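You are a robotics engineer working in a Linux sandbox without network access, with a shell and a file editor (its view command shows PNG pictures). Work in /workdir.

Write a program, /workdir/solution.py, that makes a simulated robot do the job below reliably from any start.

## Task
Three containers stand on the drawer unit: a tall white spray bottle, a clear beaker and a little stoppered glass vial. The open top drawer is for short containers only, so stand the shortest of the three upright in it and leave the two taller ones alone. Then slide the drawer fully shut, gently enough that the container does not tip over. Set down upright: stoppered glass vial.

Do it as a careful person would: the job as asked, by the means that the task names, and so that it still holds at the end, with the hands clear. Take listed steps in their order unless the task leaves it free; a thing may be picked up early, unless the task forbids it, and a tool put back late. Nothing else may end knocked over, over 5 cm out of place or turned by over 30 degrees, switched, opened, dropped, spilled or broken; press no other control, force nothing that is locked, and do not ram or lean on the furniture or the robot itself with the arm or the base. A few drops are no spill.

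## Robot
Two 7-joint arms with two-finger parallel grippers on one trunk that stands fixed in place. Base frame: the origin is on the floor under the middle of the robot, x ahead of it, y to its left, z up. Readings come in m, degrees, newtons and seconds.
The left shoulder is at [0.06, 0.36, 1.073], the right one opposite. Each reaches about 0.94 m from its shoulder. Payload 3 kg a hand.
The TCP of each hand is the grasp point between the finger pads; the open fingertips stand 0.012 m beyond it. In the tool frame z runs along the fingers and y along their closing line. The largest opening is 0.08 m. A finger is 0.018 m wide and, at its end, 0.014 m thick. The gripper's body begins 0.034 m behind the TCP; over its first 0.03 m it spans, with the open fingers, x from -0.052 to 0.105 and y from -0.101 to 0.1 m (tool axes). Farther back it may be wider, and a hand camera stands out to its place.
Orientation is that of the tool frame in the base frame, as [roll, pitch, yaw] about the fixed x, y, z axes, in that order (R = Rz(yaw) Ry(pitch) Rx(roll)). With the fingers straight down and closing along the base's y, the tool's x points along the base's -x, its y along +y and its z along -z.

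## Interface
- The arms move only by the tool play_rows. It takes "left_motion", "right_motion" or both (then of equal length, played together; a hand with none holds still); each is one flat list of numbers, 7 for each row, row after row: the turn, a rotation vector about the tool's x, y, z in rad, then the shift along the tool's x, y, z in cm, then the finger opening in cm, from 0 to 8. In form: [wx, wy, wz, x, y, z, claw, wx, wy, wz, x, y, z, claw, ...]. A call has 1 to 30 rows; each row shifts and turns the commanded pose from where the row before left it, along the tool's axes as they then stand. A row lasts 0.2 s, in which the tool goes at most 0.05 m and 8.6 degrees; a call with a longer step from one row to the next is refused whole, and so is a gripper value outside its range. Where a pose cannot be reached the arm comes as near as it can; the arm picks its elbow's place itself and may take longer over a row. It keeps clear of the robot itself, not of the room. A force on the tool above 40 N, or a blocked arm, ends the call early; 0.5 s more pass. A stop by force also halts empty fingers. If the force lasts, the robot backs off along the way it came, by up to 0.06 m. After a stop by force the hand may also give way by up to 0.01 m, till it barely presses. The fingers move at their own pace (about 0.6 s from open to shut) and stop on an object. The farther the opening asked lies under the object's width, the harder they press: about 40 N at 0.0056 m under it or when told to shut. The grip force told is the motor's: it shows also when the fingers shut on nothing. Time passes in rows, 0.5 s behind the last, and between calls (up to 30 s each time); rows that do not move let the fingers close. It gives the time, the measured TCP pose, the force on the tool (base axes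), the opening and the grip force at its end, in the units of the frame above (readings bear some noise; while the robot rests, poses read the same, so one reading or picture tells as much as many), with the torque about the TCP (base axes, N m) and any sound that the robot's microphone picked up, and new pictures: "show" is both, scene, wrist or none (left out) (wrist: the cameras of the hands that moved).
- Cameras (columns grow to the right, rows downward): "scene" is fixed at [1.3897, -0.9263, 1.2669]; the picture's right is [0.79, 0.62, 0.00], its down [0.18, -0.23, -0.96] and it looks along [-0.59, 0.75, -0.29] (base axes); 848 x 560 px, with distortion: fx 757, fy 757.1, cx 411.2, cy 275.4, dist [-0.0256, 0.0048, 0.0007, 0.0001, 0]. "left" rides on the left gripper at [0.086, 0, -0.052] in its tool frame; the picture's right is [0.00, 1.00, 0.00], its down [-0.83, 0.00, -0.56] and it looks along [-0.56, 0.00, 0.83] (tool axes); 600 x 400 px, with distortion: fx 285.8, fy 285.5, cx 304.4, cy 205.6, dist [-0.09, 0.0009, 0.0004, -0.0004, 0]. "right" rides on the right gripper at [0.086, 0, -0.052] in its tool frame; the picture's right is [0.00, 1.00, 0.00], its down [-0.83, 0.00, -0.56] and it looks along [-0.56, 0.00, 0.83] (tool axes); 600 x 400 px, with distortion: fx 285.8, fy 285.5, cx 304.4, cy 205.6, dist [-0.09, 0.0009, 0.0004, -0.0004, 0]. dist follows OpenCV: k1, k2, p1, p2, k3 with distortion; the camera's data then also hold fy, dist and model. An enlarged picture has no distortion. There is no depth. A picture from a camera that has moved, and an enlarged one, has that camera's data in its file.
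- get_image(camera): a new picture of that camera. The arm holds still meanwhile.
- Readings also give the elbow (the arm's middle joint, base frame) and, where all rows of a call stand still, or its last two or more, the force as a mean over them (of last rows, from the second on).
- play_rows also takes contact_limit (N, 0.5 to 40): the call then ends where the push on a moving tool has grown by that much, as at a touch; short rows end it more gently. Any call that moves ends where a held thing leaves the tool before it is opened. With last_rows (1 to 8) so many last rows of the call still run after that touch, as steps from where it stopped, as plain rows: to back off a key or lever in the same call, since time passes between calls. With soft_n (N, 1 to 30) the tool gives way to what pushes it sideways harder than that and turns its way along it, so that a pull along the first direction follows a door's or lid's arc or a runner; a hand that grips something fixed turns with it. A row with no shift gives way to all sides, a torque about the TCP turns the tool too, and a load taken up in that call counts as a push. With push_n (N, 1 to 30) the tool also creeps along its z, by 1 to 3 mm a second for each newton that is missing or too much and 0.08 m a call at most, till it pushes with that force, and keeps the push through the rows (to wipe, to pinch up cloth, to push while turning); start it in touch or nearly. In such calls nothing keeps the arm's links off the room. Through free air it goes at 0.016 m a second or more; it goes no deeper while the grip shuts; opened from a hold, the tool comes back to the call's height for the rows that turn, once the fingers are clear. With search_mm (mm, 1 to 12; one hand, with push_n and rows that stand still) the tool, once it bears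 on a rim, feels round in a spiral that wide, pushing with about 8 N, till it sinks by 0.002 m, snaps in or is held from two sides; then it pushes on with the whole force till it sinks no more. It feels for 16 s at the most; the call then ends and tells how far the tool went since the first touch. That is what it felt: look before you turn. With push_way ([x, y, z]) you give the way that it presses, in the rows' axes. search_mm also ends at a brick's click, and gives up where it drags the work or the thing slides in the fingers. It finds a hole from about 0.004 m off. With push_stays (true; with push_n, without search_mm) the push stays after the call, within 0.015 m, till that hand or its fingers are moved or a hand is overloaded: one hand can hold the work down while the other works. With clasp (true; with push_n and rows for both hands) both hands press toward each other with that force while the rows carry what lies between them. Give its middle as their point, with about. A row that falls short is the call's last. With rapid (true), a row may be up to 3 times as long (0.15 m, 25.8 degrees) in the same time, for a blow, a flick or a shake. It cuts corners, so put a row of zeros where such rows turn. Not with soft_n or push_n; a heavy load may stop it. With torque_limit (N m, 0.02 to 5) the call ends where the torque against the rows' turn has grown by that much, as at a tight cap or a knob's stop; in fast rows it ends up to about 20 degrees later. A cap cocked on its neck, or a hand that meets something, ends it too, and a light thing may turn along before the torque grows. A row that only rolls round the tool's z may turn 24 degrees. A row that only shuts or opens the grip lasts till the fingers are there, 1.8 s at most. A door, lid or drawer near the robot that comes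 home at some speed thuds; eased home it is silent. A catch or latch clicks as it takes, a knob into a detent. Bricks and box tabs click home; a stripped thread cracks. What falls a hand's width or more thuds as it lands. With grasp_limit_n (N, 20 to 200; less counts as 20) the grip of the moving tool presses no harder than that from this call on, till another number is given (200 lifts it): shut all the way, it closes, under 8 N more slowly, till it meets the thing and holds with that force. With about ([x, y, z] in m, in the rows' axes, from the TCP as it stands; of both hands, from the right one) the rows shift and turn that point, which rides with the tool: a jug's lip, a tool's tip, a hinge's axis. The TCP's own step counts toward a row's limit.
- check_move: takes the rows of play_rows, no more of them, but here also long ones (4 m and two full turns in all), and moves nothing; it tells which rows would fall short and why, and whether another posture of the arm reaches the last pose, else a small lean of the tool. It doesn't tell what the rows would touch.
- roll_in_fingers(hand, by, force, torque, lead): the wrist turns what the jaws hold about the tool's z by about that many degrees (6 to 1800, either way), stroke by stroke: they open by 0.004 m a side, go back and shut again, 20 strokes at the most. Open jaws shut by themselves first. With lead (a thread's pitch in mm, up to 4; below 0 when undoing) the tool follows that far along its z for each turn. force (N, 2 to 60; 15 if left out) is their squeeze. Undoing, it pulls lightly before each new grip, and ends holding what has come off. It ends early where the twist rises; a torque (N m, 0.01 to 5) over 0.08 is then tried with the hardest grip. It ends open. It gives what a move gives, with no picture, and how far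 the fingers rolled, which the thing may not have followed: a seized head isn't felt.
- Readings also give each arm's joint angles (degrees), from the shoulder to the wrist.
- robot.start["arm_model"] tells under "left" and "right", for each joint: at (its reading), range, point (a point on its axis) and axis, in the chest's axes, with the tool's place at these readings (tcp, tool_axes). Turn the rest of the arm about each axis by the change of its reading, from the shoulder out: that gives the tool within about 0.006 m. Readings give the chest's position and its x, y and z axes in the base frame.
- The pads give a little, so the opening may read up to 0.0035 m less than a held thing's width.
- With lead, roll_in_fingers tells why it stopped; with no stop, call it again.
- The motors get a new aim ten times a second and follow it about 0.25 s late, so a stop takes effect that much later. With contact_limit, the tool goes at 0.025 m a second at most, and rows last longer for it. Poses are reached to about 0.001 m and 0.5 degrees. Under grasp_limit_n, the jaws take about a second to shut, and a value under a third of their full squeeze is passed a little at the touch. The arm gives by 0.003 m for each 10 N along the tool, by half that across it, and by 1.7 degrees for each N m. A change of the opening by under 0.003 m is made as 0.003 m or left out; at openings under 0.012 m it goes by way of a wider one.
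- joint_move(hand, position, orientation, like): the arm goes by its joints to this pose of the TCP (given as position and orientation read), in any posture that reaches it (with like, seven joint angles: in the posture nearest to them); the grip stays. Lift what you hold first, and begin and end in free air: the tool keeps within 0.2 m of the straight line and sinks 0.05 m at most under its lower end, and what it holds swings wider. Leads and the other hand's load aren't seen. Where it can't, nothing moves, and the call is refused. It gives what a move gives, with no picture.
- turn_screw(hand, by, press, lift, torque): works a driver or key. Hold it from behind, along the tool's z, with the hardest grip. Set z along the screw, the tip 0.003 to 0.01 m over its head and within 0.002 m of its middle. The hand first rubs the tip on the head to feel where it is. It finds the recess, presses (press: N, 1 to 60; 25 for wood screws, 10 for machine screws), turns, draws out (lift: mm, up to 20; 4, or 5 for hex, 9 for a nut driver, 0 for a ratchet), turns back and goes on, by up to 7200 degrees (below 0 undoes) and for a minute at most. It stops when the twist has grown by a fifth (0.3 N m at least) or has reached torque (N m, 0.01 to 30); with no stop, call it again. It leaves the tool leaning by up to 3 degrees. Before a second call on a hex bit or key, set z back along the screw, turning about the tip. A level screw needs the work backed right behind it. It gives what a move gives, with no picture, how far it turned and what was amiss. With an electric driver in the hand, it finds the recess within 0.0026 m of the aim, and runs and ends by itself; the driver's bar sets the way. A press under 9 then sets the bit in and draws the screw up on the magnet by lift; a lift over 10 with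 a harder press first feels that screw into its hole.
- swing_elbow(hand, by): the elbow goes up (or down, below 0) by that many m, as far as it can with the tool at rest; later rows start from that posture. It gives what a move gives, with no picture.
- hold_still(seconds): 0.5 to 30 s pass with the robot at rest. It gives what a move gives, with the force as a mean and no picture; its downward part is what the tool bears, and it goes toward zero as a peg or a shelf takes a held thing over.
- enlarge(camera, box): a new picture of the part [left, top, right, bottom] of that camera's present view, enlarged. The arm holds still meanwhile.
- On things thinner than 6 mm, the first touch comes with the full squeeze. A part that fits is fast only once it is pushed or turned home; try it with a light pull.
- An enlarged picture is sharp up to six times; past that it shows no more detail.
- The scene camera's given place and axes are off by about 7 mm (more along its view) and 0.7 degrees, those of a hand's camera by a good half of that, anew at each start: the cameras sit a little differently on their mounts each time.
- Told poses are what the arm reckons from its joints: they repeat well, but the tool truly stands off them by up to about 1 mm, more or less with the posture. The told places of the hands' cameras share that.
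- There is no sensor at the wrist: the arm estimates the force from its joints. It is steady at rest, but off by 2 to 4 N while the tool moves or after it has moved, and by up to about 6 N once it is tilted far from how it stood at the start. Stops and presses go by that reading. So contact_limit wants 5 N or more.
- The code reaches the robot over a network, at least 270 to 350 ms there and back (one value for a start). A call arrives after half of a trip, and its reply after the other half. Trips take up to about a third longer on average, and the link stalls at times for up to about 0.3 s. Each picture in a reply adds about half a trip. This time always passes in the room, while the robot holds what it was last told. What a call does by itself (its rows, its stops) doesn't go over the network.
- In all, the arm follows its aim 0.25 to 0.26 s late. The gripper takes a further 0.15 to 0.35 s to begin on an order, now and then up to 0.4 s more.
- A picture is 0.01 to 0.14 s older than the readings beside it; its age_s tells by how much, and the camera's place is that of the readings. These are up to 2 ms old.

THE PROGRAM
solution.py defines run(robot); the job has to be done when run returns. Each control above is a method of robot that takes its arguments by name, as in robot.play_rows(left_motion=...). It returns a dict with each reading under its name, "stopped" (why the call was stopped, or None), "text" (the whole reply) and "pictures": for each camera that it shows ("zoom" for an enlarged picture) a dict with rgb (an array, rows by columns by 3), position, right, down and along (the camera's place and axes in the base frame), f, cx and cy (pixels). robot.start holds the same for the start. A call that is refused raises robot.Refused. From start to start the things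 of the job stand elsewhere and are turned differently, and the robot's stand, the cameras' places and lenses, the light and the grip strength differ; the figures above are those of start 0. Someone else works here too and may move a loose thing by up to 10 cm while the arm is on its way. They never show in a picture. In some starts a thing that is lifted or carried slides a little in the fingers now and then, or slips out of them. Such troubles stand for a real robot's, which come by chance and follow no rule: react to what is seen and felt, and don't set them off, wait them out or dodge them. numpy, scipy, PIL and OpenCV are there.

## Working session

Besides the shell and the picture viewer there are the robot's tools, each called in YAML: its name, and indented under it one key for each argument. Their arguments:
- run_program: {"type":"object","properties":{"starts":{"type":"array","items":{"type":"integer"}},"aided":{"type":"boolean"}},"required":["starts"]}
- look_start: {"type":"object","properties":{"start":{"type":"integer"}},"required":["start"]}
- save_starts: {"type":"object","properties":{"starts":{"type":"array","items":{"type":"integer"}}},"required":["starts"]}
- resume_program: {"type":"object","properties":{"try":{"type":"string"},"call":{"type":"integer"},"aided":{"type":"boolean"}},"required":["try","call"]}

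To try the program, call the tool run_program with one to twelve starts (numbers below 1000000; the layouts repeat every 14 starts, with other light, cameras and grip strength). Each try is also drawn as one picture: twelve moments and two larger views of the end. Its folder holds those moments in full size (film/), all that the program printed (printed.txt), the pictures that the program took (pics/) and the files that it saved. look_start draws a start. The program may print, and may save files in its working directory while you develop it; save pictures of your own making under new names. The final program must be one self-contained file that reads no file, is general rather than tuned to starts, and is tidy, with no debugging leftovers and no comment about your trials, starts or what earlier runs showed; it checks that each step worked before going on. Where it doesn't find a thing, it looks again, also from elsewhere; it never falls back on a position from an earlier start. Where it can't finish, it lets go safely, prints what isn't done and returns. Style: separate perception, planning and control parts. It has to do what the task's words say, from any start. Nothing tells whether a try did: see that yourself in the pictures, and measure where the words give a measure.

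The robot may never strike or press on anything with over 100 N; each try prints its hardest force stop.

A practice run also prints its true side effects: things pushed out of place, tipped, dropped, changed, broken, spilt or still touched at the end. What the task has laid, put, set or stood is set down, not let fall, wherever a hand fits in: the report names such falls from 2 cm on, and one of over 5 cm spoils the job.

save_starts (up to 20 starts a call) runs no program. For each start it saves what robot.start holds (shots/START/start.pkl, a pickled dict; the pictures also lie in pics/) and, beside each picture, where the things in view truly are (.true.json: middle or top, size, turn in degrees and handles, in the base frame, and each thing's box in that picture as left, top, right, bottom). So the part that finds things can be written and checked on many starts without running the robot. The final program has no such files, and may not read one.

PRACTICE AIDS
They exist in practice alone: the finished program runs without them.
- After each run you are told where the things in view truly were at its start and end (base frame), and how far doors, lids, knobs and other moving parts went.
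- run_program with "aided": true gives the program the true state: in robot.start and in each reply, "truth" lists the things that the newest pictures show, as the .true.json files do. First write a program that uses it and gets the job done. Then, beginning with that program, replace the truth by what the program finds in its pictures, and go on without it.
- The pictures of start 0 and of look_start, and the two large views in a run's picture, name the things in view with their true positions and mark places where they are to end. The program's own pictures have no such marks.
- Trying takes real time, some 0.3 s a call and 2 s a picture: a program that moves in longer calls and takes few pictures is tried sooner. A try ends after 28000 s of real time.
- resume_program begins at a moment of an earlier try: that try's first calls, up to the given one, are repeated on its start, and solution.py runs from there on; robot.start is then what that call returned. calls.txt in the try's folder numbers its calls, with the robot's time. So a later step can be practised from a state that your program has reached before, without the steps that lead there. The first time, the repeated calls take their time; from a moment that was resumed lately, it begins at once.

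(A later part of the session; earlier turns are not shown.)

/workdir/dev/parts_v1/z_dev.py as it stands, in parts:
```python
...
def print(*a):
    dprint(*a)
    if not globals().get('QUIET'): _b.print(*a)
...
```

```bash
cd /workdir && cmp solution.py dev/final_v2.py && echo same && python3 -c "import ast;ast.parse(open('solution.py').read());print('parses')" && wc -l solution.py && grep -nE "open\(|pickle|truth|imwrite|\.save\(" solution.py || true
```

```text
same
parses
1154 solution.py
```

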